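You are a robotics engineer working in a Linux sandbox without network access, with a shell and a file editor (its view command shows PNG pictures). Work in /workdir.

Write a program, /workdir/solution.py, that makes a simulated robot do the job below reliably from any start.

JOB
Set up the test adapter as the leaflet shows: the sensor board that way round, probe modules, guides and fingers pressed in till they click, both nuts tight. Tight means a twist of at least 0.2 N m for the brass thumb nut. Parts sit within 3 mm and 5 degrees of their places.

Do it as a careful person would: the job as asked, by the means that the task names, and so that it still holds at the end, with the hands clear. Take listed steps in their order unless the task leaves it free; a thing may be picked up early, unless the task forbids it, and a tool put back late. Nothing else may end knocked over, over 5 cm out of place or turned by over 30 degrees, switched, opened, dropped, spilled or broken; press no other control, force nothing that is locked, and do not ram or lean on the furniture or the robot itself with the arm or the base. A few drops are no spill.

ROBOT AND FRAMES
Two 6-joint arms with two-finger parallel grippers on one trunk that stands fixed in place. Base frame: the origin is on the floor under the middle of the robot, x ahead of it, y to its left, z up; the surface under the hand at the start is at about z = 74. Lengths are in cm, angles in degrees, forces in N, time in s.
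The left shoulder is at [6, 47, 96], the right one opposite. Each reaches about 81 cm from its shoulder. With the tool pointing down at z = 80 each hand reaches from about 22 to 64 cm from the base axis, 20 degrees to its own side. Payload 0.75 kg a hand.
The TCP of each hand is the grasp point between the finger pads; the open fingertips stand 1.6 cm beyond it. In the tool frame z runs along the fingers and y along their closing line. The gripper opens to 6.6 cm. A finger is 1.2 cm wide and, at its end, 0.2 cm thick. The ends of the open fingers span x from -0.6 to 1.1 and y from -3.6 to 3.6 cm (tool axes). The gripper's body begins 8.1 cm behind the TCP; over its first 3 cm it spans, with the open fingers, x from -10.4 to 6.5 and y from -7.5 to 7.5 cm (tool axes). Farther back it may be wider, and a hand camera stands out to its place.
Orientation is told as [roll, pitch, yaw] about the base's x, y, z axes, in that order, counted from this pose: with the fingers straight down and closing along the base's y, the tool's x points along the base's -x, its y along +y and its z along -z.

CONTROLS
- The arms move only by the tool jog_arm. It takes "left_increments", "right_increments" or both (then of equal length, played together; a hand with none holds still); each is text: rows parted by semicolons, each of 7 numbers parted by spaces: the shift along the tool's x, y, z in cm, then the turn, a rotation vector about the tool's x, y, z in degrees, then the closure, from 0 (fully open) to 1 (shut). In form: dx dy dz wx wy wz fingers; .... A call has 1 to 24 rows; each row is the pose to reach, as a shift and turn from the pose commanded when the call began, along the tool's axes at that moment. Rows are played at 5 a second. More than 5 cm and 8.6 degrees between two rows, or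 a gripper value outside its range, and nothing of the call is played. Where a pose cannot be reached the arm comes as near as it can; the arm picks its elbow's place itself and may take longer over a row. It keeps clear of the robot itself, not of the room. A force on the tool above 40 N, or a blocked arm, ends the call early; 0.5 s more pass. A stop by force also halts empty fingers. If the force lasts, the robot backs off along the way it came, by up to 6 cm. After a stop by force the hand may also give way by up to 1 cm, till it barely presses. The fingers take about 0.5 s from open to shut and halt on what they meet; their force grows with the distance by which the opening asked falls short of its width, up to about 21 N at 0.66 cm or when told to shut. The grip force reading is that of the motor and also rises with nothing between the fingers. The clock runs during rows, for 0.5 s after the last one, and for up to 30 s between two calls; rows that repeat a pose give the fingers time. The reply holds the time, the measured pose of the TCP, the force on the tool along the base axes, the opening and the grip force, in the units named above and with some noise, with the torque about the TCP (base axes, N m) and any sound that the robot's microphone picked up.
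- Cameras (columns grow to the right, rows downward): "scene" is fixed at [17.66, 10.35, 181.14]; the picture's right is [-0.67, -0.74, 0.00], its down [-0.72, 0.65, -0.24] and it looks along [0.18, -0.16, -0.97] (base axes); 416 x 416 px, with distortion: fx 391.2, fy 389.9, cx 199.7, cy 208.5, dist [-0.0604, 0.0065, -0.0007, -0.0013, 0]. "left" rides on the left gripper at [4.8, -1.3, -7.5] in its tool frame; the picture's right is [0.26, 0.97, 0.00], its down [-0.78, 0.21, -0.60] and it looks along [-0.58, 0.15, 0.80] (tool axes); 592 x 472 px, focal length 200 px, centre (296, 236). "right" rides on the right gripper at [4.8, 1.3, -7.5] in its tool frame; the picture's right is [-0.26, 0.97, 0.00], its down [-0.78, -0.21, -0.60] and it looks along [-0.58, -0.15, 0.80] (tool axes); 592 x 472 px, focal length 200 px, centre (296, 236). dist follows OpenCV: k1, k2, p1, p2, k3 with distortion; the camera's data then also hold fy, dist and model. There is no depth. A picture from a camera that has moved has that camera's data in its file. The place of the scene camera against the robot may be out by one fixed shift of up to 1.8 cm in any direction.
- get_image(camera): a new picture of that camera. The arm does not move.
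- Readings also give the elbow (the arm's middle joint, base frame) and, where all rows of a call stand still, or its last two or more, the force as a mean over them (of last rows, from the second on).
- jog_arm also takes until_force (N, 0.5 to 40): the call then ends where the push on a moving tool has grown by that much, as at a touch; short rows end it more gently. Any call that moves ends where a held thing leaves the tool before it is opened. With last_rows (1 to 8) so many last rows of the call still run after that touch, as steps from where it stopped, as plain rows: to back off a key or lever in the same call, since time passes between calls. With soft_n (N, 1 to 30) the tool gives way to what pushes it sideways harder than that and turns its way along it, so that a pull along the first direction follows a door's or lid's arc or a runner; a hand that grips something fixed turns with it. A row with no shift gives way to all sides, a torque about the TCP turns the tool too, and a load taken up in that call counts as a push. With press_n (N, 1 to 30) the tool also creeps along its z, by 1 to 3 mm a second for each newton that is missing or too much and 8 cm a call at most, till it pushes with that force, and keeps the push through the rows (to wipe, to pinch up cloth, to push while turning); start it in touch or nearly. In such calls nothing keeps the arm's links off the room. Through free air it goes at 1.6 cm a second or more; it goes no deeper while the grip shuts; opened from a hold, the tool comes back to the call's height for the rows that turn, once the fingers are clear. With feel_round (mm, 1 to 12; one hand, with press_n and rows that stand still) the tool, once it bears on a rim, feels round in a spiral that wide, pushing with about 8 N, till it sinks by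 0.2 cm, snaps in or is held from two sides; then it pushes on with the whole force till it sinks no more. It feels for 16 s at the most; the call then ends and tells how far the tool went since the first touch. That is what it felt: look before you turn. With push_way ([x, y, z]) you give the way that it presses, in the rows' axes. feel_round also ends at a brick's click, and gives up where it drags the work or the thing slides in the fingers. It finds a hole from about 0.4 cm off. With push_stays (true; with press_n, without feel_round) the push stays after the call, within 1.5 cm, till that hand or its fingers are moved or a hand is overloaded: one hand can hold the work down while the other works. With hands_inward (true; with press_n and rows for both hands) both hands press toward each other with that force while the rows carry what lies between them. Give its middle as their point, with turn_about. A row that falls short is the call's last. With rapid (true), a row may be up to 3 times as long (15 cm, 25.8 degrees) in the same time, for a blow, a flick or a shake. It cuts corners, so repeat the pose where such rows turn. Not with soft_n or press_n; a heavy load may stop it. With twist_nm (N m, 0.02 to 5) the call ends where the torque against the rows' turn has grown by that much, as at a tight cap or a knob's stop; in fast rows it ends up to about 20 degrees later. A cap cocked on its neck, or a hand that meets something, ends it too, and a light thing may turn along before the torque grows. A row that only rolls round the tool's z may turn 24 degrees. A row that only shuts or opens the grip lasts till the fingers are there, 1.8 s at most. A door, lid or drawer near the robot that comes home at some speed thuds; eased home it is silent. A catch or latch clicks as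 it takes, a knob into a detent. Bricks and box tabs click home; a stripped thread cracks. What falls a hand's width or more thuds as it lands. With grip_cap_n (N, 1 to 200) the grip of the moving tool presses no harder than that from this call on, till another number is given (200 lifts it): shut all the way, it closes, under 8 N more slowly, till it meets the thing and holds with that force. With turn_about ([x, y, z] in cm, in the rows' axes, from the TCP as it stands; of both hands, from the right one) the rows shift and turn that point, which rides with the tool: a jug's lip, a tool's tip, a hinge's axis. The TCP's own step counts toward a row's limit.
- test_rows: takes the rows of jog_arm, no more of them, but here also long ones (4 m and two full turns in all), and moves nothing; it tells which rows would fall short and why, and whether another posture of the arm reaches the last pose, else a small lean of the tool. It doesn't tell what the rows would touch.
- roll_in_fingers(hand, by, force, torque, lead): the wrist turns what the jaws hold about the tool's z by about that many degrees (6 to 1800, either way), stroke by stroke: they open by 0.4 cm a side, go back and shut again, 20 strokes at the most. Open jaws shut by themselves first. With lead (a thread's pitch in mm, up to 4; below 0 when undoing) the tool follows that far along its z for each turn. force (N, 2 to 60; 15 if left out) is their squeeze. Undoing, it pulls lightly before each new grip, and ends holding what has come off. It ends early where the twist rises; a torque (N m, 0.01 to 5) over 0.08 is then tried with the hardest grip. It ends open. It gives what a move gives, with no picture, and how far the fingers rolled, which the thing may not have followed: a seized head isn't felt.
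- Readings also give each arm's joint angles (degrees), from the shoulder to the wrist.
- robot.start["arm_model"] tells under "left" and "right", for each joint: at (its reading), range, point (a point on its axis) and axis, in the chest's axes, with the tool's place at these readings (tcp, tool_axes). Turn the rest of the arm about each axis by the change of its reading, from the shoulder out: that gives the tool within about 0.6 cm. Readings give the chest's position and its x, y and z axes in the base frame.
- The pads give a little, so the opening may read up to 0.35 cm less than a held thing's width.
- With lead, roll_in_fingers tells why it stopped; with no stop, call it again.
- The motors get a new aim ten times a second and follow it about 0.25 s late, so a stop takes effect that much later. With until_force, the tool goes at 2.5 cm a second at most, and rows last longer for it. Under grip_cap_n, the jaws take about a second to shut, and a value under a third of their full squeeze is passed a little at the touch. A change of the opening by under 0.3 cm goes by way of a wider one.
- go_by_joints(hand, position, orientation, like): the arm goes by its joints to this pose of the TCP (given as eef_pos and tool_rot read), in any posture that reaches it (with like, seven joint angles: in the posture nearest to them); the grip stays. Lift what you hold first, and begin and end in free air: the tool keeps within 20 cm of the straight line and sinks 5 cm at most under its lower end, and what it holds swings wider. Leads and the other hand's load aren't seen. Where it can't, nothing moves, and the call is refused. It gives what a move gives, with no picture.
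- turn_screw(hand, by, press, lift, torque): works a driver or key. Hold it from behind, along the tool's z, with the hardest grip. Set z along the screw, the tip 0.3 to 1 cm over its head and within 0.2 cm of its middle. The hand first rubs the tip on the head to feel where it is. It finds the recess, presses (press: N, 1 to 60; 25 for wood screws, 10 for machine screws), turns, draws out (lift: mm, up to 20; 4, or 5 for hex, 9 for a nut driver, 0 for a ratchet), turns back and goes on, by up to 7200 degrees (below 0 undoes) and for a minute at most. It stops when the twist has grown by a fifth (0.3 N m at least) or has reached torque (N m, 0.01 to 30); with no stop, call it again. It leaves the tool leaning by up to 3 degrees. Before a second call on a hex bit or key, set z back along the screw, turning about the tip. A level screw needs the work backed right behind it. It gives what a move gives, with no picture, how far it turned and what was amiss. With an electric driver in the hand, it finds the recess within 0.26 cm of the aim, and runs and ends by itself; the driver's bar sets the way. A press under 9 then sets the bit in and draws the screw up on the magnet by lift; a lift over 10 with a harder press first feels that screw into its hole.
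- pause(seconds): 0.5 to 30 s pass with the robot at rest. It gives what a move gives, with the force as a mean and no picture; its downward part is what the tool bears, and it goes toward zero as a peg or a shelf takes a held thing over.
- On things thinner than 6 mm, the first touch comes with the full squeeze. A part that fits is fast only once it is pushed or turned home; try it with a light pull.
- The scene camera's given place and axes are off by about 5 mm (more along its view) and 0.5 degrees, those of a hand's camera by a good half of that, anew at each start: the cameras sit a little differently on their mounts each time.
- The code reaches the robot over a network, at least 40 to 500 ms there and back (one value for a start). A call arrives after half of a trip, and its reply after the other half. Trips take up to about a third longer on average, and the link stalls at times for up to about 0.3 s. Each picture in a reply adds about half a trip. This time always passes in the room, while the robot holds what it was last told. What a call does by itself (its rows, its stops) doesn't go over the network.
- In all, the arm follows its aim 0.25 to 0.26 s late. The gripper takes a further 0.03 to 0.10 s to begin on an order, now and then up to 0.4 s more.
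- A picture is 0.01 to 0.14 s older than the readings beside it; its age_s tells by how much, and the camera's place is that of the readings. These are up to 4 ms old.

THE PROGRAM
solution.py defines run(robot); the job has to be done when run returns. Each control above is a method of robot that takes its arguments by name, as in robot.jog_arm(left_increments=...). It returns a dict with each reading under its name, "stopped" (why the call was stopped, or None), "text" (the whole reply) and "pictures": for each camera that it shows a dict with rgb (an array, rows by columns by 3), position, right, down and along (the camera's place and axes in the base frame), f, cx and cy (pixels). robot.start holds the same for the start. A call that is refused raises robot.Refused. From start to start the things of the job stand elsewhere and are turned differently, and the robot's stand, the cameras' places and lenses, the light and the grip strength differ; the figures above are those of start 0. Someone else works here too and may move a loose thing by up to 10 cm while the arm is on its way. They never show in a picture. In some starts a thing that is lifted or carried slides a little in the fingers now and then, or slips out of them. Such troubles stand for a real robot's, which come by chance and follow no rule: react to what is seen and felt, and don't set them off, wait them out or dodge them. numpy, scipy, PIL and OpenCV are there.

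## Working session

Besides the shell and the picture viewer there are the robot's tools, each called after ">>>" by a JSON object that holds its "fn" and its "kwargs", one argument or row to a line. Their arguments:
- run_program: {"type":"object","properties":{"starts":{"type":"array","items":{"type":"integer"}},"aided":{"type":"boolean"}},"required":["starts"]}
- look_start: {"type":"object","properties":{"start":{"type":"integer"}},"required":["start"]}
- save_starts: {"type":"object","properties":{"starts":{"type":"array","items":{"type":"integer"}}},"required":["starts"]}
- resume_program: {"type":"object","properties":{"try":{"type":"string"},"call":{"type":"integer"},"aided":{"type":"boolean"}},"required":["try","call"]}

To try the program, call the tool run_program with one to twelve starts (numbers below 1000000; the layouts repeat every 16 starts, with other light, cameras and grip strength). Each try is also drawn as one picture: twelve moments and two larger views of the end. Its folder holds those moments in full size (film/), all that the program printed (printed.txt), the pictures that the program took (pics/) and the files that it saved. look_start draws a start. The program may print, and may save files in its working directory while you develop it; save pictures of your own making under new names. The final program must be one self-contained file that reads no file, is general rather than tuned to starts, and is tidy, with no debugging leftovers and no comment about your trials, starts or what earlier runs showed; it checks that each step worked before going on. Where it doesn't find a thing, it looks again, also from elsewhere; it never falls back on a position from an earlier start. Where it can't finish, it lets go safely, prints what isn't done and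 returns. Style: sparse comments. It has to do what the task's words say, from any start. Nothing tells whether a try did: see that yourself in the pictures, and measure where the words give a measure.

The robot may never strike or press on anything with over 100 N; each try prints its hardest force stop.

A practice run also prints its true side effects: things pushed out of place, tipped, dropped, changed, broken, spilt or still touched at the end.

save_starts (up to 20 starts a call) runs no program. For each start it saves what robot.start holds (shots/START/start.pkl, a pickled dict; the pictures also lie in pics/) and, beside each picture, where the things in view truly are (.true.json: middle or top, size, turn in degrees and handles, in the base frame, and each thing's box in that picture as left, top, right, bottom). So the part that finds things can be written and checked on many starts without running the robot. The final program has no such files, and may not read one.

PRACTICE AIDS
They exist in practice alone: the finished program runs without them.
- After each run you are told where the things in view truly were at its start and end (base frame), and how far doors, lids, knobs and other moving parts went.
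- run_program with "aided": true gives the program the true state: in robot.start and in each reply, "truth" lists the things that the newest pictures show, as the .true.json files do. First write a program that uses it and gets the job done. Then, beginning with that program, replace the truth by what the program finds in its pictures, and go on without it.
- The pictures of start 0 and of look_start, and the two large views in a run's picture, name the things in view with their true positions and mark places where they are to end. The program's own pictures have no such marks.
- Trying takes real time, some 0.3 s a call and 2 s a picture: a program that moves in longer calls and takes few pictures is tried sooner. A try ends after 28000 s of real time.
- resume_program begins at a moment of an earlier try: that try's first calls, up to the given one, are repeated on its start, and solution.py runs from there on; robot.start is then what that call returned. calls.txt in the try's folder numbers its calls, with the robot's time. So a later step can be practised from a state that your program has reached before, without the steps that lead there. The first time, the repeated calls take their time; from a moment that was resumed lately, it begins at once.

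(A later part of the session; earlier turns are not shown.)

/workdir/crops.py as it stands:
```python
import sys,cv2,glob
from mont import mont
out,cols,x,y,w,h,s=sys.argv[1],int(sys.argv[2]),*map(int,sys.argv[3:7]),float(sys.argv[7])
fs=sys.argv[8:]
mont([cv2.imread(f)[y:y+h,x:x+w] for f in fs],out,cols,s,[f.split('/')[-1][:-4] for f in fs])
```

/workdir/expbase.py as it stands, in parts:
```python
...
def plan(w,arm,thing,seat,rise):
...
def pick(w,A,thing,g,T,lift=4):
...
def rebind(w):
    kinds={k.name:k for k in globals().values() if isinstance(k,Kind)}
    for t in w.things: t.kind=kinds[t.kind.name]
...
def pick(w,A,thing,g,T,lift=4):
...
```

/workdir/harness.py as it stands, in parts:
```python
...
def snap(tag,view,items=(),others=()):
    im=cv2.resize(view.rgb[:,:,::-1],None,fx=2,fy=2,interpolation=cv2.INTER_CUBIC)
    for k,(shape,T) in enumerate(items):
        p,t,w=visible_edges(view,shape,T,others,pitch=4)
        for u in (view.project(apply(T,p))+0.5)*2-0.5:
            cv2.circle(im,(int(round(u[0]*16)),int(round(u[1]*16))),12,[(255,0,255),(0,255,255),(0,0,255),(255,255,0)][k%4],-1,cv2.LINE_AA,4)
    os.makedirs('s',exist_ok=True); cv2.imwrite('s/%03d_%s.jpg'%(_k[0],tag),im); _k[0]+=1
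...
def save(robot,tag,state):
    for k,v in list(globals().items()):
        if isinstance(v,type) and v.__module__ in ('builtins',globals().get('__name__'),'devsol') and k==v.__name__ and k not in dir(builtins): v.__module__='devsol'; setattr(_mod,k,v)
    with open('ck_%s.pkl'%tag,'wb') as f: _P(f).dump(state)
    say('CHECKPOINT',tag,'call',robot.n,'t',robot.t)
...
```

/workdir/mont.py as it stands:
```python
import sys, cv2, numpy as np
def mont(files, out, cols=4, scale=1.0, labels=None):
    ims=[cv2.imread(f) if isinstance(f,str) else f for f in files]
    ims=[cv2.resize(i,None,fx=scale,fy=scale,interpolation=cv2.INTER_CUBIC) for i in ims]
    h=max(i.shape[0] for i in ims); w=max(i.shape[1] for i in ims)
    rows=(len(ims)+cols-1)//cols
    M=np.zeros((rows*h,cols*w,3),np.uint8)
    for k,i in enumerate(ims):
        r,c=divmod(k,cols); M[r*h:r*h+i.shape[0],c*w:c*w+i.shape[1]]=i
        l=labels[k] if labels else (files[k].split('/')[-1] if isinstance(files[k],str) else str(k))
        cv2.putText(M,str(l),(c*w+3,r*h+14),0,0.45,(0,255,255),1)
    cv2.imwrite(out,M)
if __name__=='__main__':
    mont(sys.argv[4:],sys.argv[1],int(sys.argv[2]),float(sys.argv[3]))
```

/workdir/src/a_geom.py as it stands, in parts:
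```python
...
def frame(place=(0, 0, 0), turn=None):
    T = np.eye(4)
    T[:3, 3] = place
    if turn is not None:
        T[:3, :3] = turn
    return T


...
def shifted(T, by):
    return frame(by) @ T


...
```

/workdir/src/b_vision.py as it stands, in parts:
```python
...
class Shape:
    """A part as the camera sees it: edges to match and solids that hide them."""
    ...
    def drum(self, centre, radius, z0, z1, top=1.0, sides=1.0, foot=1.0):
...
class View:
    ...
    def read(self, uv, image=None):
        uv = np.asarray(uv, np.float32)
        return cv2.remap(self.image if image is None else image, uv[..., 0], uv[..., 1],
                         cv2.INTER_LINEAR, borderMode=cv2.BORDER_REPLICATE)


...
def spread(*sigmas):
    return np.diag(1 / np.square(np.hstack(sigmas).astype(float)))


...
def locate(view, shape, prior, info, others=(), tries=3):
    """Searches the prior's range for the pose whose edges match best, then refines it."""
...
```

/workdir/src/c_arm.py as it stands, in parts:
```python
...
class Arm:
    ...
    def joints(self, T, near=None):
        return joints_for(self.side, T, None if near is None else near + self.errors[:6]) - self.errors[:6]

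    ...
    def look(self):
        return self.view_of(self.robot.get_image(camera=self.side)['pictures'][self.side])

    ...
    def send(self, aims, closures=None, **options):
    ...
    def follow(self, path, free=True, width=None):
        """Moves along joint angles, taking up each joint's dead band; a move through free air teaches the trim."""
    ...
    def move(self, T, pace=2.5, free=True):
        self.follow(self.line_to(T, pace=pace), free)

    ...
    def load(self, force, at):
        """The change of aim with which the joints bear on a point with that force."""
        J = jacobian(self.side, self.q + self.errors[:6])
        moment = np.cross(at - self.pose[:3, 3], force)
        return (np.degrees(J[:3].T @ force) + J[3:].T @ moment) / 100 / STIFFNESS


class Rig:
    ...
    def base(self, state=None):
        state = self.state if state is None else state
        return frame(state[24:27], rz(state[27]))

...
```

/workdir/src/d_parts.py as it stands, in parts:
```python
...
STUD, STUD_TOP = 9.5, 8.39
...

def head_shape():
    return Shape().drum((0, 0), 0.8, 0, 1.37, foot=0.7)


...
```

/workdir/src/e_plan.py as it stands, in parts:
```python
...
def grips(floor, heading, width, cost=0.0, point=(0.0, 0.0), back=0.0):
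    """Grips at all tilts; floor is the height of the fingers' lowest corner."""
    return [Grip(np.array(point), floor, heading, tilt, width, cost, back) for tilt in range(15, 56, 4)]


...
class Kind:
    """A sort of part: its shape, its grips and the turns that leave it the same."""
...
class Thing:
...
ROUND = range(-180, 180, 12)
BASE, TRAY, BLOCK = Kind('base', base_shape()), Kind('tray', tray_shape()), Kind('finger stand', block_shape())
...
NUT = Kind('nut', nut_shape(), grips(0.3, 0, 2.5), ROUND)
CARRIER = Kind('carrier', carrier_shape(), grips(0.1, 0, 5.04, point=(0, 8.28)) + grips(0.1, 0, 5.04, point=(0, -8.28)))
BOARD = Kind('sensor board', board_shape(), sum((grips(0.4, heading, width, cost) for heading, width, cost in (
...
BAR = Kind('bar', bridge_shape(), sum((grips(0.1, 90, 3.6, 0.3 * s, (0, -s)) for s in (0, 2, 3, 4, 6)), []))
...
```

```bash
cd /workdir && cat expbase.py; echo ------; cat exp.py; echo ------; cat harness.py; echo -----; cat solution.py; cat o.sh
```

```text
class W: pass
spot=lambda k: ((k//4-.5)*5.8,(1.5-k%4)*4.8,1.2)
def setup0(w):
    o=np.array([.62,.3,0]); P=lambda x,y,z,a=0: frame(o+(x,y,z),rz(a))
    w.base=Thing(BASE,w.rig.base()); tray=Thing(TRAY,frame((47.5,-26.3,74),rz(-16.5))); block=Thing(BLOCK,frame((62.8,-26.5,74),rz(-15)))
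    w.things=[w.base,tray,block]+[Thing(k,tray.pose@frame(spot(j)),tray) for j,k in enumerate((RED,RED,BLUE,BLUE,YELLOW,YELLOW,GUIDE,GUIDE))]
    w.things+=[Thing(SHORT_SLEEVE,P(43.7,-11.7,74)),Thing(SHORT_SLEEVE,P(50,2.5,74)),Thing(TALL_SLEEVE,P(39.8,-7.6,74)),Thing(TALL_SLEEVE,P(43.5,-.1,74)),
       Thing(CARRIER,P(38.7,26.1,75.2,-16)),Thing(BOARD,P(47.1,23.7,75.2,-16)),Thing(BAR,P(54.7,21.5,75.2,-16)),Thing(NUT,P(62.6,-40.3,74)),Thing(NUT,frame((70.1,-35.4,74)))]
def of(w,kind): return [t for t in w.things if t.kind is kind]
def placed(w,*skip): return [(t.kind.shape,t.pose) for t in w.things if t not in skip]
def lookbase(w,a,thing=None,H=None,tag='base'):
    v=a.look(); sh=base_shape()
    T=w.rig.learn_base(a,v,sh,placed(w,w.base,thing)+([(thing.kind.shape,a.pose@H)] if thing else [])); say(tag,None if T is None else between(w.rig.base(),T)); return v,(w.rig.base() if T is None else T)
def plan(w,arm,thing,seat,rise):
    src=Room(placed(w)); dst=Room(placed(w,thing)+[(thing.kind.shape,seat)]); best=(np.inf,)
    for g in thing.kind.grips:
        c1,T1=stance(arm,thing,seat,g,dst,.3,rise)
        if c1+g.cost<best[0]:
            c0,T0=stance(arm,thing,thing.pose,g,src,1.0,4)
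            if c0+c1+g.cost<best[0]: best=(c0+c1+g.cost,g,T0,T1)
    if len(best)>1: say('plan',arm.side,thing.kind.name,'cost %.2f'%best[0],best[1].heading,best[1].tilt,arm.joints(best[2]),arm.joints(best[3]))
    return best
def sight(w,A,thing,v,slack=.4):
    main=thing.holder or thing; sh=Shape().add(main.kind.shape); kids=[t for t in w.things if t.holder is main]
    rel=[inv(main.pose)@t.pose for t in kids]
    for t,r in zip(kids,rel): sh.add(t.kind.shape,r[:3,3])
    cov=w.rig.doubt(A,main.pose)+np.diag(np.square([slack,slack,.04,.12,.12,.01 if main.kind.round else 2*slack]))
    f=locate(v,sh,main.pose,np.linalg.inv(cov),placed(w,main,*kids)); say('sight',main.kind.name,'%.2f %d'%(f.share,f.count),between(main.pose,f.pose)); snap('sight',v,[(sh,f.pose)])
    main.pose=f.pose
    for t,r in zip(kids,rel): t.pose=f.pose@r
def held(w,A,thing,H,v=None,tag='held',sig=(.12,3)):
    v=v or A.look(); T=A.pose@H; M=thing.kind.shape
    info=carried(spread(sig[0],.03,sig[0],1,sig[1],1),inv(frame(PAD))@H)
    f=locate(v,M,T,info,placed(w,thing)); say(tag,'%.2f %d'%(f.share,f.count),between(T,f.pose),A.width); snap(tag,v,[(M,f.pose)]); return inv(A.pose)@f.pose
def pick(w,A,thing,g,T,lift=4):
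    G=inv(thing.pose)@T
    A.fingers(min(g.width+1.4,OPEN),1); A.travel(shifted(T,4*UP),90)
    sight(w,A,thing,A.look()); T=thing.pose@G
    A.move(T,1.5); say('land',gap(A.pose,T)); 
    A.fingers(0,4); say('grip',A.width,A.reply[A.side+'_gripper_force'],gap(A.pose,T))
    H=inv(A.pose)@thing.pose; H0=inv(G); pad=apply(G,PAD); off=apply(H,pad)-PAD; off[1]=0
    H=shifted(H0,off); thing.holder=None
    A.move(shifted(A.pose,lift*UP),1.5)
    return held(w,A,thing,H,tag='lifted')
def fz(A): return A.reply[A.side+'_ft_force'][2]
def park(A): A.travel(sided(A.side,frame((33,-32,98),leaning(30,10))),92)
def rebind(w):
    kinds={k.name:k for k in globals().values() if isinstance(k,Kind)}
    for t in w.things: t.kind=kinds[t.kind.name]
def held(w,A,thing,H,v=None,tag='held',sig=(.12,3)):
    v=v or A.look(); M=thing.kind.shape; g=thing.grip; P=frame(PAD)
    D=between(P,H@thing.G@P); H=nudge(P,D*[1,0,1,0,1,0])@inv(thing.G@P); T=A.pose@H
    info=carried(spread(sig[0],.03,sig[0],.25,sig[1],.25),inv(P)@H)
    if g.heading%90: 
        cov=np.linalg.inv(info); cov[5,5]+=4; info=np.linalg.inv(cov)
    f=locate(v,M,T,info,placed(w,thing)); H=inv(A.pose)@f.pose; say(tag,'%.2f %d'%(f.share,f.count),between(P,H@thing.G@P),A.width); snap(tag,v,[(M,f.pose)]); return H
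def pick(w,A,thing,g,T,lift=4):
    G=inv(thing.pose)@T
    A.fingers(min(g.width+1.2,OPEN),1); A.travel(shifted(T,4*UP),90)
    sight(w,A,thing,A.look()); T=thing.pose@G
    A.move(T,1.5); e=gap(A.pose,T)
    A.fingers(0,4); say('grip',A.width,A.reply[A.side+'_gripper_force'],e,gap(A.pose,T))
    H=inv(A.pose)@thing.pose; pad=apply(G,PAD); off=apply(H,pad)-PAD; off[1]=0
    H=shifted(inv(g.pose),off); thing.holder=None; thing.G=g.pose; thing.grip=g
    A.move(shifted(A.pose,lift*UP),1.5)
    return held(w,A,thing,H,tag='lifted')
def host(w,A,v,T,other,rel,thing,H):
    if other is None: return T
    P=T@rel; f=refine(v,other.kind.shape,P,P,spread(.08,.08,.04,.15,.15,.3),placed(w,other,thing)+[(thing.kind.shape,A.pose@H)],(3,2,2))
    say('host %.2f'%f.share,between(P,f.pose)); return f.pose@inv(rel)
def letgo(w,A,thing,seat,by=.5):
    A.fingers(thing.grip.width+by,3); thing.pose=seat; A.move(shifted(A.pose,2*UP-2*A.pose[:3,2])); snap('end',A.look(),[(thing.kind.shape,seat)])
def onstud(w,A,thing,seat,entry):
    c,g,T0,T1=plan(w,A,thing,seat,entry+1.5); H=pick(w,A,thing,g,T0)
    S=inv(w.rig.base())@T1@inv(g.pose)
    A.travel(shifted(T1,(entry+1.3)*UP),91); u=A.outward()
    for k,d in enumerate((0,0,.12,-.12,.24,-.24)):
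        v,T=lookbase(w,A,thing,H); seat=T@S; H=held(w,A,thing,H,v,'hover'); goal=shifted(seat@inv(H),d*u)
        def st(): return '%s %4.1f %s'%(apply(inv(seat),(A.pose@H)[:3,3])-[0,0,entry],fz(A),between(seat,A.pose@H)[3:])
        A.land(shifted(goal,(entry-.6)*UP)); say('land',d,st()); H2=held(w,A,thing,H,None,'landed')
        if apply(inv(seat),(A.pose@H2)[:3,3])[2]<entry-.35: break
        A.move(shifted(goal,(entry+1.3)*UP),1.5)
    else: return
    A.move(shifted(goal,0.05*UP),1.0,False); say('down',st()); letgo(w,A,thing,seat,.8)
def click(w,A,thing,seat,entry,other=None,rel=None,lift=4):
    c,g,T0,T1=plan(w,A,thing,seat,entry+1.5); H=pick(w,A,thing,g,T0,lift)
    S=inv(w.rig.base())@T1@inv(g.pose)
    A.travel(shifted(T1,(entry+1.3)*UP),88+entry); u=A.outward(); foot=np.array([0,0,-entry])
    def off(): return apply(inv(seat)@A.pose@H,foot)-foot
    def st(): return '%s %4.1f %s'%(off(),fz(A),between(seat,A.pose@H)[3:])
    for k,d in enumerate((0,0,-.1,.1,-.2,.2)):
        v,T=lookbase(w,A,thing,H); seat=host(w,A,v,T,other,rel,thing,H)@S; H=held(w,A,thing,H,v,'hover'); goal=shifted(seat@inv(H),d*u)
        A.move(shifted(goal,(entry-.3)*UP),.8); say('land',d,st(),'rad %.2f'%(seat[:3,:3]@off()@u)); a0=A.aim.copy(); q0=A.q.copy()
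        for F,r in ((3,0),(5,-4),(5,4)):
            if off()[2]<entry-.24 or norm(off()[:2]-d*u@seat[:3,:2])>.2: break
            A.ramp(a0+A.load(-F*UP+r*u,seat[:3,3])); say((F,r),st())
        if off()[2]<entry-.24: break
        A.move(shifted(goal,(entry+1.3)*UP),1.5)
    else: return
    a0=a0+A.q-q0; A.sounds=''
    for F in np.arange(4,20,2):
        A.ramp(a0+A.load(-F*UP,apply(seat,foot)),2); say(F,st())
        if A.sounds: break
    held(w,A,thing,H,None,'after'); A.relax(); letgo(w,A,thing,seat)
def click(w,A,thing,seat,entry,other=None,rel=None,lift=4,pecks=8):
    c,g,T0,T1=plan(w,A,thing,seat,entry+1.5); H=pick(w,A,thing,g,T0,lift)
    S=inv(w.rig.base())@T1@inv(g.pose)
    A.travel(shifted(T1,(entry+1.6)*UP),88+entry); u=A.outward(); t=np.cross(UP,u); foot=np.array([0,0,-entry]); U=np.array([u,t,UP])
    save(A.robot,'hover',(w,H,S))
    def off(): return U@(apply(A.pose@H,foot)-apply(seat,foot))
    def st(): return '%s %4.1f %s'%(off(),fz(A),between(seat,A.pose@H)[3:])
    bias=np.zeros(3)
    for k,d in enumerate(((0,0),(0,0),(-.1,0),(.1,0),(0,.1),(0,-.1),(-.2,0),(.2,0))[:pecks]):
        d=np.r_[d,0]
        if k%2==0: v,T=lookbase(w,A,thing,H); seat=host(w,A,v,T,other,rel,thing,H)@S; H=held(w,A,thing,H,v,'hover')
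        goal=shifted(seat@inv(H),(d-bias)@U+(entry-.1)*UP)
        A.rise(goal,1.3); A.land(goal); say('land',d[:2],bias[:2],st()); e=(off()-d)*[1,1,0]; bias+=.7*e; a0=A.aim.copy(); q0=A.q.copy()
        if norm(e)>.15 and off()[2]>entry-.15: continue
        for F,r in ((4,0),(5,-4),(5,3),(8,0)):
            A.ramp(a0+A.load(-F*UP+r*u,seat[:3,3])); say('   ',(F,r),st())
            if off()[2]<entry-.22: break
        if off()[2]<entry-.22: break
    else: raise Halt('no')
    a0=a0+A.q-q0; A.sounds=''
    for F in np.arange(4,20,2):
        A.ramp(a0+A.load(-F*UP,apply(seat,foot)),2); say('   ',F,st())
        if A.sounds: break
    held(w,A,thing,H,None,'after'); A.relax(); letgo(w,A,thing,seat)
def board(w,A,thing,seat):
    c,g,T0,T1=plan(w,A,thing,seat,3); H=pick(w,A,thing,g,T0,5); S=inv(w.rig.base())@T1@inv(g.pose)
    A.travel(shifted(T1,2.8*UP),90)
    v,T=lookbase(w,A,thing,H); seat=T@S; H=held(w,A,thing,H,v,'hover'); goal=seat@inv(H)
    A.land(goal); say('land',between(seat,A.pose@H),fz(A)); held(w,A,thing,H); letgo(w,A,thing,seat,.8)
def putdown(w,A,thing,seat):
    c,g,T0,T1=plan(w,A,thing,seat,3); H=pick(w,A,thing,g,T0,5); seat=T1@inv(g.pose)
    A.travel(shifted(seat@inv(H),2*UP),86); H=held(w,A,thing,H); A.land(shifted(seat@inv(H),-.05*UP)); say('put',between(seat,A.pose@H),fz(A)); letgo(w,A,thing,seat,1.2)
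def twostud(w,A,thing,seat,entry):
    c,g,T0,T1=plan(w,A,thing,seat,entry+1.5); H=pick(w,A,thing,g,T0,5)
    S=inv(w.rig.base())@T1@inv(g.pose); near=np.sign(apply(g.pose,PAD)[1]); P=frame((0,near*STUD,0))
    def tipped(h,a,yaw=0): return seat@frame((0,0,h))@P@frame(turn=rx(-near*a)@rz(yaw))@inv(P)@inv(H)
    def st(H): X=inv(seat)@A.pose@H; return '%s %s %4.1f %s'%(apply(X,(0,near*STUD,0))-[0,near*STUD,entry],apply(X,(0,-near*STUD,0))+[0,near*STUD,-entry],fz(A),A.reply[A.side+'_moment'])
    seat=w.rig.base()@S
    A.travel(tipped(entry+1.5,3),91); save(A.robot,'hover',(w,H))
    for k in range(3):
        v,T=lookbase(w,A,thing,H); seat=T@S; H=held(w,A,thing,H,v,'hover')
        A.land(tipped(entry-.5,3)); say('land',st(H)); H2=held(w,A,thing,H,None,'landed'); say('  seen',st(H2))
        if apply(inv(seat)@A.pose@H2,(0,near*STUD,0))[2]<entry-.3: break
        A.rise(tipped(entry,3),1.5)
    else: raise Halt('near')
    A.move(tipped(entry-.9,0),.5,False); say('level',st(H)); H2=held(w,A,thing,H,None,'level'); say('  seen',st(H2))
    if apply(inv(seat)@A.pose@H2,(0,-near*STUD,0))[2]>entry-.3: raise Halt('far')
    A.move(tipped(.05,0),.8,False); say('down',st(H)); held(w,A,thing,H,None,'low')
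    letgo(w,A,thing,seat)
def resync(w,robot):
    rebind(w)
    for a in (w.L,w.A):
        a.trim=getattr(a,'trim',np.zeros((2,6)))
        a.take(robot.start if 'left_width' in robot.start else robot.pause(seconds=.5)); a.regain()
------
def run(robot):
    robot=Spy(robot); w,H,seat=load(robot,'026_start0','nut'); L,A=w.L,w.A; rebind(w); B=w.rig.base(); nut=of(w,NUT)[0]
    A.send([A.aim]); say(between(seat,A.pose@H),A.width)
    g=grips(.3,0,2.5)[2]; at=seat[:3,3]-.45*UP
    pose=lambda h,dz=0: frame(at+dz*UP,rz(h))@g.pose
    ok=[h for h in range(-60,140,5) if strain(A,pose(h,-1.5))<4 and strain(A,pose(h))<4]; say(g.tilt,ok[0],ok[-1]); lo,hi=ok[0]+5,ok[-1]-5
    def arc(a,b,dz0,dz1):
        n=int(abs(a-b)/7.2)+1; q=A.q; P=[]
        for t in np.arange(1,n+1)/n: q=A.joints(pose(a+(b-a)*t,dz0+(dz1-dz0)*t),q); P.append(q)
        return P
    h0=yaw_of(seat); A.follow(A.line_to(pose(h0)),width=3.5); A.follow(arc(h0,hi,0,0)); 
    for k in range(24):
        A.follow(arc(hi,lo,-.1,-.15),False,0); e=gap(A.pose,pose(lo)); m=A.reply['right_moment']; f=A.reply['right_ft_force']; wd=A.width
        A.follow(arc(lo,hi,0,0),True,3.5); e2=gap(A.pose,pose(hi))
        v=A.look(); T=frame(at); fit=locate(v,NUT.shape,T,spread(.06,.06,.15,.5,.5,.01)); at[2]=fit.pose[2,3]; 
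        if k%6==0: snap('nut',v,[(NUT.shape,fit.pose)])
        say(k,'z %.2f %.2f'%(at[2]-B[2,3],fit.share),e[[0,1,2,5]],m[2],np.round(f),wd,e2[:3])
    save(robot,'turned',(w,at))
------
import glob,pickle,time,builtins,sys,traceback,os
for _f in sorted(glob.glob('/workdir/src/*.py')): exec(compile(open(_f).read(),_f,'exec'))
np.set_printoptions(precision=2,suppress=True,linewidth=190)
class Spy:
    def __init__(s,robot):
        s.robot=robot; s.start=robot.start; s.Refused=robot.Refused; s.n=0; s.f=open('log.pkl','wb'); s.t=robot.start.get('t',0)
        pickle.dump(('start',{},dict(robot.start)),s.f)
    def __getattr__(s,name):
        fn=getattr(s.robot,name)
        def call(**kw):
            try: r=fn(**kw)
            except s.Refused as e:
                pickle.dump((name,kw,{'refused':str(e)}),s.f); say('REFUSED',name,str(e)[:200]); raise
            s.n+=1; s.t=r.get('t',s.t); pickle.dump((name,kw,dict(r)),s.f); s.f.flush()
            extra=[l for l in r['text'].split('\n') if l and 'joints allow' not in l and 'stops so far' not in l and not l.startswith(('t:','left_','right_','chest','truth','{')) and name!='get_image']
            if extra or r['stopped']: say('   <<',s.n,name,r['stopped'],' | '.join(extra)[:260])
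            return r
        return call
_out=None
def say(*a):
    global _out
    if _out is None: _out=open('out.txt','w')
    print(*a,file=_out); _out.flush()
_k=[0]
def snap(tag,view,items=(),others=()):
    im=cv2.resize(view.rgb[:,:,::-1],None,fx=2,fy=2,interpolation=cv2.INTER_CUBIC)
    for k,(shape,T) in enumerate(items):
        p,t,w=visible_edges(view,shape,T,others,pitch=4)
        for u in (view.project(apply(T,p))+0.5)*2-0.5:
            cv2.circle(im,(int(round(u[0]*16)),int(round(u[1]*16))),12,[(255,0,255),(0,255,255),(0,0,255),(255,255,0)][k%4],-1,cv2.LINE_AA,4)
    os.makedirs('s',exist_ok=True); cv2.imwrite('s/%03d_%s.jpg'%(_k[0],tag),im); _k[0]+=1
def grasp(tip,heading,tilt,spin=0):
    R=leaning(heading,tilt,spin); return frame(np.array(tip,float)-R@TIP,R)
class _P(pickle.Pickler):
    def persistent_id(s,o): return 'robot' if isinstance(o,Spy) else None
class _U(pickle.Unpickler):
    def persistent_load(s,p): return s.robot
    def find_class(s,m,n): return globals()[n] if n in globals() and isinstance(globals()[n],type) and not m.startswith('numpy') else super().find_class(m,n)
import types
_mod=types.ModuleType('devsol'); sys.modules['devsol']=_mod
def save(robot,tag,state):
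    for k,v in list(globals().items()):
        if isinstance(v,type) and v.__module__ in ('builtins',globals().get('__name__'),'devsol') and k==v.__name__ and k not in dir(builtins): v.__module__='devsol'; setattr(_mod,k,v)
    with open('ck_%s.pkl'%tag,'wb') as f: _P(f).dump(state)
    say('CHECKPOINT',tag,'call',robot.n,'t',robot.t)
def load(robot,run,tag):
    u=_U(open('/workdir/runs/%s/ck_%s.pkl'%(run,tag),'rb')); u.robot=robot; return u.load()
-----
for _n in ('harness','expbase','exp'): exec(compile(open('/workdir/%s.py'%_n).read(),'/workdir/%s.py'%_n,'exec'))
#!/bin/bash
d=$(ls -d /workdir/runs/*/ | tail -1); cat $d/out.txt | tr -s ' '; tail -5 $d/printed.txt 2>/dev/null | cut -c1-200
```

```bash
cd /workdir && ./o.sh | cut -c1-200; ls runs; ls shots shots/0 shots/0/pics 2>/dev/null | head -50; nproc; free -g; df -h /workdir | tail -1
```

```text
[ 0. 0.01 -0.53 0.18 0.2 0.22] 2.5
23 -25 90
0 z 7.46 0.78 [ 0.05 -0.1 0.17 -0.37] 0.08 [-12. -10. -0.] 2.35 [ 0.03 -0.03 -0. ]
1 z 7.39 0.77 [ 0.12 -0.16 -0.45 -0.4 ] 0.12 [-19. -13. 6.] 2.35 [ 0.03 -0.05 -0. ]
2 z 7.34 0.80 [-0.2 0.01 -0.07 0.07] 0.09 [-11. -10. 1.] 2.31 [-0.01 -0. 0.02]
3 z 7.33 0.85 [-0.05 -0.04 -0.01 0.03] 0.1 [-11. -9. 0.] 2.47 [-0.05 0.01 0.04]
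4 z 7.29 0.83 [-0. -0.09 0.1 -0. ] 0.14 [-14. -10. -1.] 2.46 [-0.06 0.05 -0.04]
5 z 7.27 0.86 [ 0.01 -0.08 -0.05 -0.09] 0.12 [-12. -10. -1.] 2.32 [-0.1 -0.03 -0.09]
6 z 7.24 0.83 [-0.12 -0.03 -0.01 -0.09] 0.15 [-13. -11. -1.] 2.45 [-0.01 -0.08 -0.2 ]
7 z 7.17 0.84 [-0.07 -0.04 -0.23 -0.27] 0.12 [-12. -10. 1.] 2.48 [ 0.01 -0.02 -0.15]
8 z 7.16 0.82 [-0.07 -0.07 -0.17 -0.04] 0.08 [-15. -12. 2.] 2.34 [-0.06 -0.04 0.01]
9 z 7.07 0.83 [-0.07 -0.07 0.02 0.07] 0.1 [-12. -11. -1.] 2.46 [-0.03 -0.01 -0.1 ]
10 z 7.05 0.81 [-0.1 -0.02 -0.16 -0.26] 0.14 [-10. -10. 0.] 2.51 [0.01 0.07 0.03]
11 z 7.00 0.81 [ 0.08 -0.11 0.04 -0.42] 0.1 [-13. -11. 2.] 2.31 [ 0.01 -0.05 -0.05]
12 z 6.99 0.81 [-0.18 0.01 -0.08 -0.01] 0.13 [-9. -9. 0.] 2.36 [-0.01 -0.04 0.01]
13 z 6.95 0.78 [-0.07 -0.04 0.03 0.01] 0.09 [-12. -11. 0.] 2.5 [0.01 0.04 0.08]
14 z 6.94 0.83 [ 0.01 -0.08 0.05 -0.2 ] 0.1 [-10. -10. -1.] 2.51 [-0.01 0.04 -0.07]
15 z 6.87 0.80 [ 0.03 -0.07 -0. -0.22] 0.13 [-12. -10. 1.] 2.34 [-0. -0.02 0.02]
16 z 6.84 0.84 [-0.06 -0.05 0. -0.09] 0.07 [-7. -6. 1.] 2.45 [-0.01 0.06 -0.05]
17 z 6.77 0.79 [-0.15 -0.01 -0.04 -0.12] 0.07 [-9. -9. -0.] 2.33 [0.03 0.05 0.11]
18 z 6.76 0.82 [-0.09 -0.02 0.09 0.29] -0.01 [-2. -3. 1.] 2.34 [ 0.05 -0.03 -0.04]
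19 z 6.74 0.83 [-0.21 0.01 -0. 0.23] 0.09 [-11. -9. 1.] 2.33 [-0.07 -0.03 -0.03]
20 z 6.70 0.79 [-0.12 -0.02 -0.03 -0.24] 0.1 [-12. -9. 0.] 2.47 [-0.06 -0.01 -0.17]
21 z 6.71 0.78 [-0.2 -0.01 -0.1 -0.08] 0.04 [-12. -9. 1.] 2.42 [-0.01 -0.03 0. ]
22 z 6.68 0.78 [-0.06 -0.03 0.03 0.04] 0.09 [-11. -9. 0.] 2.4 [ 0.01 -0.05 -0.22]
23 z 6.67 0.71 [-0.08 -0.04 -0.04 -0.07] 0.04 [-12. -9. 2.] 2.4 [ 0.06 -0.04 0.01]
CHECKPOINT turned call 75 t 576.4
003_start0
004_start1
004_start2
004_start3
004_start4
004_start5
004_start6
004_start7
004_start8
005_start0
006_start0
007_start0
008_start0
008_start1
008_start2
008_start3
009_start0
010_start0
011_start0
012_start0
013_start0
014_start0
015_start0
016_start0
017_start0
018_start0
019_start0
020_start0
021_start0
022_start0
023_start0
024_start0
025_start0
026_start0
027_start0
shots:
0
1
10
11
12
13
14
15
2
3
4
5
6
7
8
9

shots/0:
pics
start.pkl

shots/0/pics:
000_left.json
000_left.png
000_left.true.json
000_right.json
000_right.png
000_right.true.json
000_scene.json
000_scene.png
000_scene.true.json
2
               total        used        free      shared  buff/cache   available
Mem:               3           0           3           0           0           3
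Swap:              0           0           0
/dev/vda        252G  2.0G   80G   3% /
```

View /workdir/start0/pics/000_scene.png

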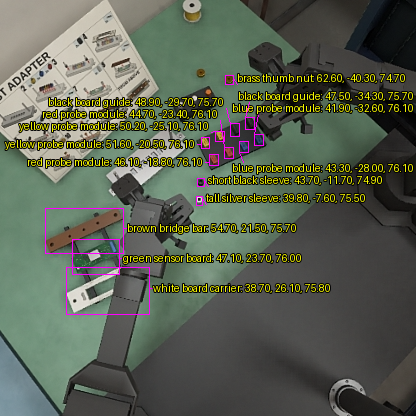

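```bash
cd /workdir && cat > exp.py <<'EOF'
def run(robot):
    robot=Spy(robot); w,at=load(robot,'027_start0','turned'); L,A=w.L,w.A; rebind(w); B=w.rig.base(); nut=of(w,NUT)[0]
    A.send([A.aim]); say(A.width, gap(A.pose,frame(at)))
    g=grips(.3,0,2.5)[2]
    pose=lambda h,dz=0: frame(at+dz*UP,rz(h))@g.pose
    lo,hi=-20,85
    def arc(a,b,dz0,dz1):
        n=int(abs(a-b)/7.2)+1; q=A.q; P=[]
        for t in np.arange(1,n+1)/n: q=A.joints(pose(a+(b-a)*t,dz0+(dz1-dz0)*t),q); P.append(q)
        return P
    for k in range(6):
        hs=np.linspace(hi,lo,4)
        for j in range(3):
            A.follow(arc(hs[j],hs[j+1],-.1,-.1),False,0 if j==0 else None); e=gap(A.pose,pose(hs[j+1])); m=A.reply['right_moment']; f=A.reply['right_ft_force']
            mz=m[2]+np.cross(A.pose[:3,3]-at,f)[2]/100
            say('  ',k,j,e,m,np.round(f),'mz %.2f'%mz,A.width,A.aim-A.q)
        A.follow(arc(lo,hi,0,0),True,3.5); e2=gap(A.pose,pose(hi))
        v=A.look(); T=frame(at); fit=locate(v,NUT.shape,T,spread(.06,.06,.15,.5,.5,.01)); at[2]=fit.pose[2,3]; 
        if k%3==0: snap('nut',v,[(NUT.shape,fit.pose)])
        say(k,'z %.2f %.2f'%(at[2]-B[2,3],fit.share),A.reply['right_moment'],A.aim-A.q)
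    save(robot,'turned',(w,at))
EOF
```

```text
(no output)
```

>>> {"fn": "resume_program", "kwargs": {
  "try": "027_start0",
  "call": 290
}}

```text
start 0: the program ran to its end; ended at 639 s after 31 calls; force stops 0; side effects: none; picture: runs/028_start0/film.png
truly, at the start (base frame, cm): white board carrier middle [38.7, 26.1, 75.8], turned -106.0 degrees; green sensor board middle [47.1, 23.7, 76.0], turned -106.0 degrees; brown bridge bar middle [54.7, 21.5, 75.7], turned -106.0 degrees; short black sleeve middle [43.7, -11.7, 74.9], turned -129.0 degrees; tall silver sleeve middle [43.5, -0.1, 75.5], turned -101.0 degrees; short black sleeve middle [50.0, 2.5, 74.9], turned -61.0 degrees; tall silver sleeve middle [39.8, -7.6, 75.5], turned -73.0 degrees; red probe module middle [46.1, -18.8, 76.1], turned -107.0 degrees; blue probe module middle [43.3, -28.0, 76.1], turned -107.0 degrees; yellow probe module middle [51.6, -20.5, 76.1], turned -107.0 degrees; yellow probe module middle [50.2, -25.1, 76.1], turned -107.0 degrees; red probe module middle [44.7, -23.4, 76.1], turned -107.0 degrees; blue probe module middle [41.9, -32.6, 76.1], turned -107.0 degrees; black board guide middle [48.9, -29.7, 75.7], turned -107.0 degrees; brass thumb nut middle [62.6, -40.3, 74.7], turned -94.0 degrees; black board guide middle [47.5, -34.3, 75.7], turned -107.0 degrees
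truly, at the end (base frame, cm): white board carrier middle [58.5, -4.3, 78.6], turned -90.0 degrees; green sensor board middle [58.5, -4.2, 79.6], turned -90.0 degrees; brown bridge bar middle [58.5, -4.3, 82.3], turned -90.0 degrees; short black sleeve middle [58.6, -13.7, 77.1], turned -125.0 degrees; tall silver sleeve middle [58.5, 5.3, 80.3], turned -102.0 degrees; tall silver sleeve middle [58.5, -13.7, 80.3], turned -78.0 degrees; red probe module middle [46.2, -18.9, 76.1], turned -106.0 degrees; blue probe module middle [43.5, -28.1, 76.1], turned -106.0 degrees; yellow probe module middle [51.7, -20.5, 76.1], turned -106.0 degrees; yellow probe module middle [50.4, -25.1, 76.1], turned -106.0 degrees; red probe module middle [44.8, -23.5, 76.1], turned -106.0 degrees; blue probe module middle [42.1, -32.7, 76.1], turned -106.0 degrees; brass thumb nut middle [58.5, -13.7, 83.5], turned -98.0 degrees; white pressure finger middle [64.0, -22.1, 77.1], turned -105.0 degrees; white pressure finger middle [62.8, -26.5, 77.1], turned -105.0 degrees; finger stand middle [62.8, -26.5, 76.1], turned -105.0 degrees
```

```bash
cd /workdir && ./o.sh | cut -c1-200; ls runs/028_start0/s
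```

```text
3.5 [ 0.03 0.01 -2.27 109.33 -118.75 -22.5 ]
 0 0 [ 0.03 0.01 0.05 0.13 0.47 -1.28] [-0.05, 0.25, 0.27] [15. 9. -2.] mz 0.27 2.45 [ 0.23 -2.13 -0.39 -0.28 0.04 1.68]
 0 1 [-0.22 -0.11 0.02 0.52 0.41 -1.62] [0.31, -0.09, 0.31] [-9. -8. 0.] mz 0.30 2.35 [ 0.21 -0.55 -0.53 -0.15 0.17 1.94]
 0 2 [-0.89 0.35 -0.07 -0.47 1.21 -0.4 ] [0.28, -0.29, 0.27] [ 2. -5. -4.] mz 0.23 2.3 [ 0.9 -0.39 -0.89 0.07 1.66 0.79]
0 z 6.69 0.78 [-0.03, -0.19, -0.07] [-0.16 -0.42 -0.77 0.37 -0.03 -0.37]
 1 0 [ 0.07 0.05 0.01 0.49 0.35 -1.85] [-0.07, 0.23, 0.32] [16. 7. -3.] mz 0.33 2.44 [ 0.23 -2.23 -0.01 -0.16 -0.6 2.14]
 1 1 [-0.08 -0.04 0.02 0.29 0.42 -1.31] [0.23, -0.06, 0.31] [-8. -7. 1.] mz 0.31 2.34 [ 0.21 -0.2 -1.17 -0.15 0.54 1.5 ]
 1 2 [ 0.02 -0.09 0.03 -0.08 0.11 -0.26] [0.21, -0.1, 0.07] [-12. -10. -1.] mz 0.09 2.42 [ 0.12 -0.14 -1.29 -0.22 0.42 0.23]
1 z 6.70 0.80 [0.0, -0.16, -0.1] [ 0. -0.43 -0.84 0.23 0.03 -0.12]
 2 0 [ 0.02 -0.01 0.06 0.42 0.41 -1.47] [-0.06, 0.29, 0.28] [16. 8. -2.] mz 0.28 2.43 [ 0.16 -2.36 0.11 -0.01 -0.44 1.65]
 2 1 [-0.18 -0.06 0.04 0.25 0.51 -1. ] [0.27, -0.11, 0.24] [-9. -7. -0.] mz 0.23 2.3 [ 0.2 -0.48 -0.74 0.02 0.42 1.12]
 2 2 [-0.02 -0.06 0.1 -0.26 0.14 -0.25] [0.14, -0.13, 0.1] [-11. -9. -0.] mz 0.11 2.45 [ 0.2 -0.11 -1.52 -0.32 0.74 0.18]
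2 z 6.71 0.78 [0.01, -0.17, -0.04] [-0.07 -0.46 -0.81 0.29 0.13 -0.44]
 3 0 [ 0.03 -0.01 0.1 0.32 0.5 -1.74] [-0.02, 0.23, 0.32] [16. 8. -3.] mz 0.32 2.45 [ 0.21 -2.29 -0.14 -0.24 -0.18 2.11]
 3 1 [-0.02 -0. 0.09 0.17 0.12 -0.91] [0.28, -0.05, 0.27] [-10. -8. 0.] mz 0.27 2.35 [ 0.24 -0.34 -1.03 -0.31 0.34 1.17]
 3 2 [ 0.05 -0.07 0.08 -0.08 0.11 -0.46] [0.23, -0.06, 0.11] [-12. -9. -0.] mz 0.13 2.47 [ 0.12 -0.06 -1.62 -0.22 0.75 0.31]
3 z 6.69 0.75 [0.0, -0.23, -0.06] [-0.16 -0.46 -0.85 0.35 0.15 -0.42]
 4 0 [ 0.08 0.02 0.05 0.48 0.38 -1.87] [-0.06, 0.23, 0.27] [15. 7. -1.] mz 0.27 2.42 [ 0.2 -2.26 -0.04 -0.16 -0.51 2.16]
 4 1 [-0.07 -0.03 0.04 0.05 0.42 -0.79] [0.33, -0.1, 0.19] [-8. -6. -0.] mz 0.19 2.37 [ 0.21 -0.26 -1.17 -0.12 0.69 0.9 ]
 4 2 [ 0.06 -0.06 0.05 -0.14 0.23 -0.39] [0.25, -0.07, 0.1] [-12. -9. 0.] mz 0.12 2.43 [ 0.11 0.15 -1.99 -0.14 1.01 0.12]
4 z 6.67 0.77 [-0.01, -0.19, -0.03] [ 0.02 0.17 -1.94 0.25 0.66 -0.09]
 5 0 [ 0.07 0.03 -0.02 0.34 0.39 -1.88] [-0.06, 0.21, 0.35] [14. 8. -2.] mz 0.35 2.41 [ 0.26 -2.17 -0.12 -0.33 -0.46 2.28]
 5 1 [-0.09 -0.02 0.03 0.06 0.2 -0.49] [0.35, -0.1, 0.18] [-9. -6. 1.] mz 0.18 2.35 [ 0.22 -0.19 -1. -0.17 0.48 0.68]
 5 2 [-0.04 -0.07 0.08 -0.16 0.12 -0.2 ] [0.17, -0.12, 0.08] [-11. -10. 2.] mz 0.09 2.44 [ 0.18 -0.11 -1.26 -0.26 0.71 0.22]
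5 z 6.70 0.78 [-0.11, -0.01, 0.01] [-0.15 -0.63 -0.44 0.29 -0.14 -0.13]
CHECKPOINT turned call 31 t 638.8
000_nut.jpg
001_nut.jpg
```

```bash
cd /workdir; python3 - <<'EOF'
import json,glob
seen={}
for f in glob.glob('shots/*/pics/*.true.json'):
    d=json.load(open(f))
    for t in (d if isinstance(d,list) else d.get('things',d)):
        n=t.get('name')
        if n not in seen: seen[n]=t
for n,t in seen.items(): print(t)
EOF
```

```text
{'name': 'white board carrier', 'centre': [47.9, 32.5, 75.8], 'size': [21.6, 5.6, 1.3], 'yaw': -107.0, 'tilt': 0, 'foot_top_z': [75.2, 76.4], 'box': [48, 275, 127, 333]}
{'name': 'green sensor board', 'centre': [56.3, 29.9, 76.0], 'size': [12.4, 4.6, 1.6], 'yaw': -107.0, 'tilt': 0, 'foot_top_z': [75.2, 76.8], 'box': [50, 258, 97, 295]}
{'name': 'brown bridge bar', 'centre': [63.9, 27.6, 75.7], 'size': [21.6, 3.6, 1.0], 'yaw': -107.0, 'tilt': 0, 'foot_top_z': [75.2, 76.2], 'box': [24, 227, 98, 278]}
{'name': 'short black sleeve', 'centre': [42.8, -10.3, 74.9], 'size': [1.8, 1.8, 1.8], 'yaw': -90.0, 'tilt': 0, 'foot_top_z': [74.0, 75.8]}
{'name': 'tall silver sleeve', 'centre': [50.6, -0.1, 75.5], 'size': [1.8, 1.8, 3.0], 'yaw': -89.0, 'tilt': 0, 'foot_top_z': [74.0, 77.0], 'box': [158, 209, 165, 216]}
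{'name': 'red probe module', 'centre': [45.5, -27.3, 76.1], 'size': [1.5, 2.6, 3.2], 'yaw': -94.0, 'tilt': 0, 'foot_top_z': [74.5, 77.7], 'box': [231, 153, 241, 163]}
{'name': 'blue probe module', 'centre': [44.8, -36.9, 76.1], 'size': [1.5, 2.6, 3.2], 'yaw': -94.0, 'tilt': 0, 'foot_top_z': [74.5, 77.7], 'box': [253, 132, 262, 142]}
{'name': 'yellow probe module', 'centre': [51.2, -27.7, 76.1], 'size': [1.5, 2.6, 3.2], 'yaw': -94.0, 'tilt': 0, 'foot_top_z': [74.5, 77.7], 'box': [217, 140, 227, 150]}
{'name': 'black board guide', 'centre': [50.6, -37.3, 75.7], 'size': [1.2, 3.2, 2.2], 'yaw': -94.0, 'tilt': 0, 'foot_top_z': [74.6, 76.8], 'box': [239, 120, 249, 130]}
{'name': 'brass thumb nut', 'centre': [70.6, -35.9, 74.7], 'size': [2.6, 2.6, 1.4], 'yaw': -65.0, 'tilt': 0, 'foot_top_z': [74.0, 75.4], 'box': [189, 86, 197, 95]}
```

View /workdir/runs/028_start0/s/001_nut.jpg

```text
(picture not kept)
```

```bash
cd /workdir && python3 - <<'EOF'
s=open('src/d_parts.py').read()
s=s.replace('''def head_shape():
    return Shape().drum((0, 0), 0.8, 0, 1.37, foot=0.7)
''','''def pin_shape(length):
    return Shape().drum((0, 0), 0.8, 0, 1.37, foot=0.7).drum((0, 0), 0.28, -length, 0, top=0)
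''')
open('src/d_parts.py','w').write(s)
s=open('src/e_plan.py').read()
s=s.replace('''CARRIER = Kind(''','''WHITE_PIN, ORANGE_PIN = (Kind(colour + ' finger', pin_shape(length), grips(0.25, 0, 1.6), ROUND)
                         for colour, length in (('white', 3.5), ('orange', 2.1)))
CARRIER = Kind(''')
open('src/e_plan.py','w').write(s)
EOF
cat > exp.py <<'EOF'
def run(robot):
    robot=Spy(robot); w,at=load(robot,'028_start0','turned'); L,A=w.L,w.A; rebind(w); B=w.rig.base(); nut=of(w,NUT)[0]
    A.send([A.aim]); A.move(shifted(A.pose,4*UP)); nut.pose=B@frame((0,-STUD,6.6)); of(w,BAR)[0].pose=B@frame((0,0,5.6))
    block=of(w,BLOCK)[0]
    w.things+=[Thing(k,block.pose@frame((0,y,4.18)),block) for k,y in ((WHITE_PIN,4.5),(WHITE_PIN,0),(ORANGE_PIN,-4.5))]
    pin=of(w,WHITE_PIN)[0]; seat=B@frame((0,4.2,6.6))
    c,g,T0,T1=plan(w,A,pin,seat,5); H=pick(w,A,pin,g,T0,5.5); say(A.sounds)
    r=robot.get_image(camera='right')
    for t in r.get('truth',[]): 
        if 'finger' in t['name']: say(t)
    save(robot,'pin',(w,H,T1,seat))
EOF
```

```text
(no output)
```

>>> {"fn": "resume_program", "kwargs": {
  "try": "028_start0",
  "call": 321,
  "aided": true
}}

```text
start 0: the program ran to its end; ended at 654 s after 10 calls; force stops 0; side effects: ta finger0 is still touched; picture: runs/029_start0/film.png
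truly, at the start (base frame, cm): white board carrier middle [38.7, 26.1, 75.8], turned -106.0 degrees; green sensor board middle [47.1, 23.7, 76.0], turned -106.0 degrees; brown bridge bar middle [54.7, 21.5, 75.7], turned -106.0 degrees; short black sleeve middle [43.7, -11.7, 74.9], turned -129.0 degrees; tall silver sleeve middle [43.5, -0.1, 75.5], turned -101.0 degrees; short black sleeve middle [50.0, 2.5, 74.9], turned -61.0 degrees; tall silver sleeve middle [39.8, -7.6, 75.5], turned -73.0 degrees; red probe module middle [46.1, -18.8, 76.1], turned -107.0 degrees; blue probe module middle [43.3, -28.0, 76.1], turned -107.0 degrees; yellow probe module middle [51.6, -20.5, 76.1], turned -107.0 degrees; yellow probe module middle [50.2, -25.1, 76.1], turned -107.0 degrees; red probe module middle [44.7, -23.4, 76.1], turned -107.0 degrees; blue probe module middle [41.9, -32.6, 76.1], turned -107.0 degrees; black board guide middle [48.9, -29.7, 75.7], turned -107.0 degrees; brass thumb nut middle [62.6, -40.3, 74.7], turned -94.0 degrees; black board guide middle [47.5, -34.3, 75.7], turned -107.0 degrees
truly, at the end (base frame, cm): white board carrier middle [58.5, -4.3, 78.6], turned -90.0 degrees; green sensor board middle [58.5, -4.2, 79.6], turned -90.0 degrees; brown bridge bar middle [58.5, -4.3, 82.3], turned -90.0 degrees; tall silver sleeve middle [58.5, 5.3, 80.3], turned -102.0 degrees; tall silver sleeve middle [58.5, -13.7, 80.3], turned -78.0 degrees; red probe module middle [46.2, -18.9, 76.1], turned -106.0 degrees; blue probe module middle [43.5, -28.1, 76.1], turned -106.0 degrees; yellow probe module middle [51.7, -20.5, 76.1], turned -106.0 degrees; yellow probe module middle [50.4, -25.1, 76.1], turned -106.0 degrees; red probe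 module middle [44.8, -23.5, 76.1], turned -106.0 degrees; blue probe module middle [42.1, -32.7, 76.1], turned -106.0 degrees; brass thumb nut middle [58.5, -13.7, 83.5], turned -98.0 degrees; brass thumb nut middle [70.1, -35.4, 74.7], turned -105.0 degrees; white pressure finger middle [64.0, -22.2, 82.4], turned -105.0 degrees; white pressure finger middle [62.8, -26.5, 77.1], turned -105.0 degrees; orange pressure finger middle [61.6, -30.8, 77.8], turned -105.0 degrees
```

```bash
cd /workdir && ./o.sh | cut -c1-250; ls runs/029_start0/s; python3 crops.py v/a.png 2 292 150 600 500 1 runs/029_start0/s/*
```

```text
plan right white finger cost 1.53 0 39 [24.04 45.32 79.75 -8. 18.83 3.83] [43.15 59.28 42.1 -8.05 42.73 5.48]
sight finger stand 0.69 157 [ 0.79 0.55 0.18 -0.04 -0.05 0.72]
grip 1.46 21.0 [-0.01 -0.06 -0.02 -0.08 -0.05 0.03] [-0.1 -0.04 0. -0.2 -0.01 -0.09]
lifted 0.79 40 [ 0. 0. -0.1 -0. -1.29 0. ] 1.46
snappop
{'name': 'white pressure finger', 'centre': [64.0, -22.2, 82.4], 'size': [1.6, 1.6, 5.2], 'yaw': -105.0, 'tilt': 0, 'foot_top_z': [79.8, 85.0]}
{'name': 'white pressure finger', 'centre': [62.8, -26.5, 77.1], 'size': [1.6, 1.6, 5.2], 'yaw': -105.0, 'tilt': 0, 'foot_top_z': [74.5, 79.7]}
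{'name': 'orange pressure finger', 'centre': [61.6, -30.8, 77.8], 'size': [1.6, 1.6, 3.8], 'yaw': -105.0, 'tilt': 0, 'foot_top_z': [75.9, 79.7]}
CHECKPOINT pin call 10 t 653.4
000_sight.jpg
001_lifted.jpg
```

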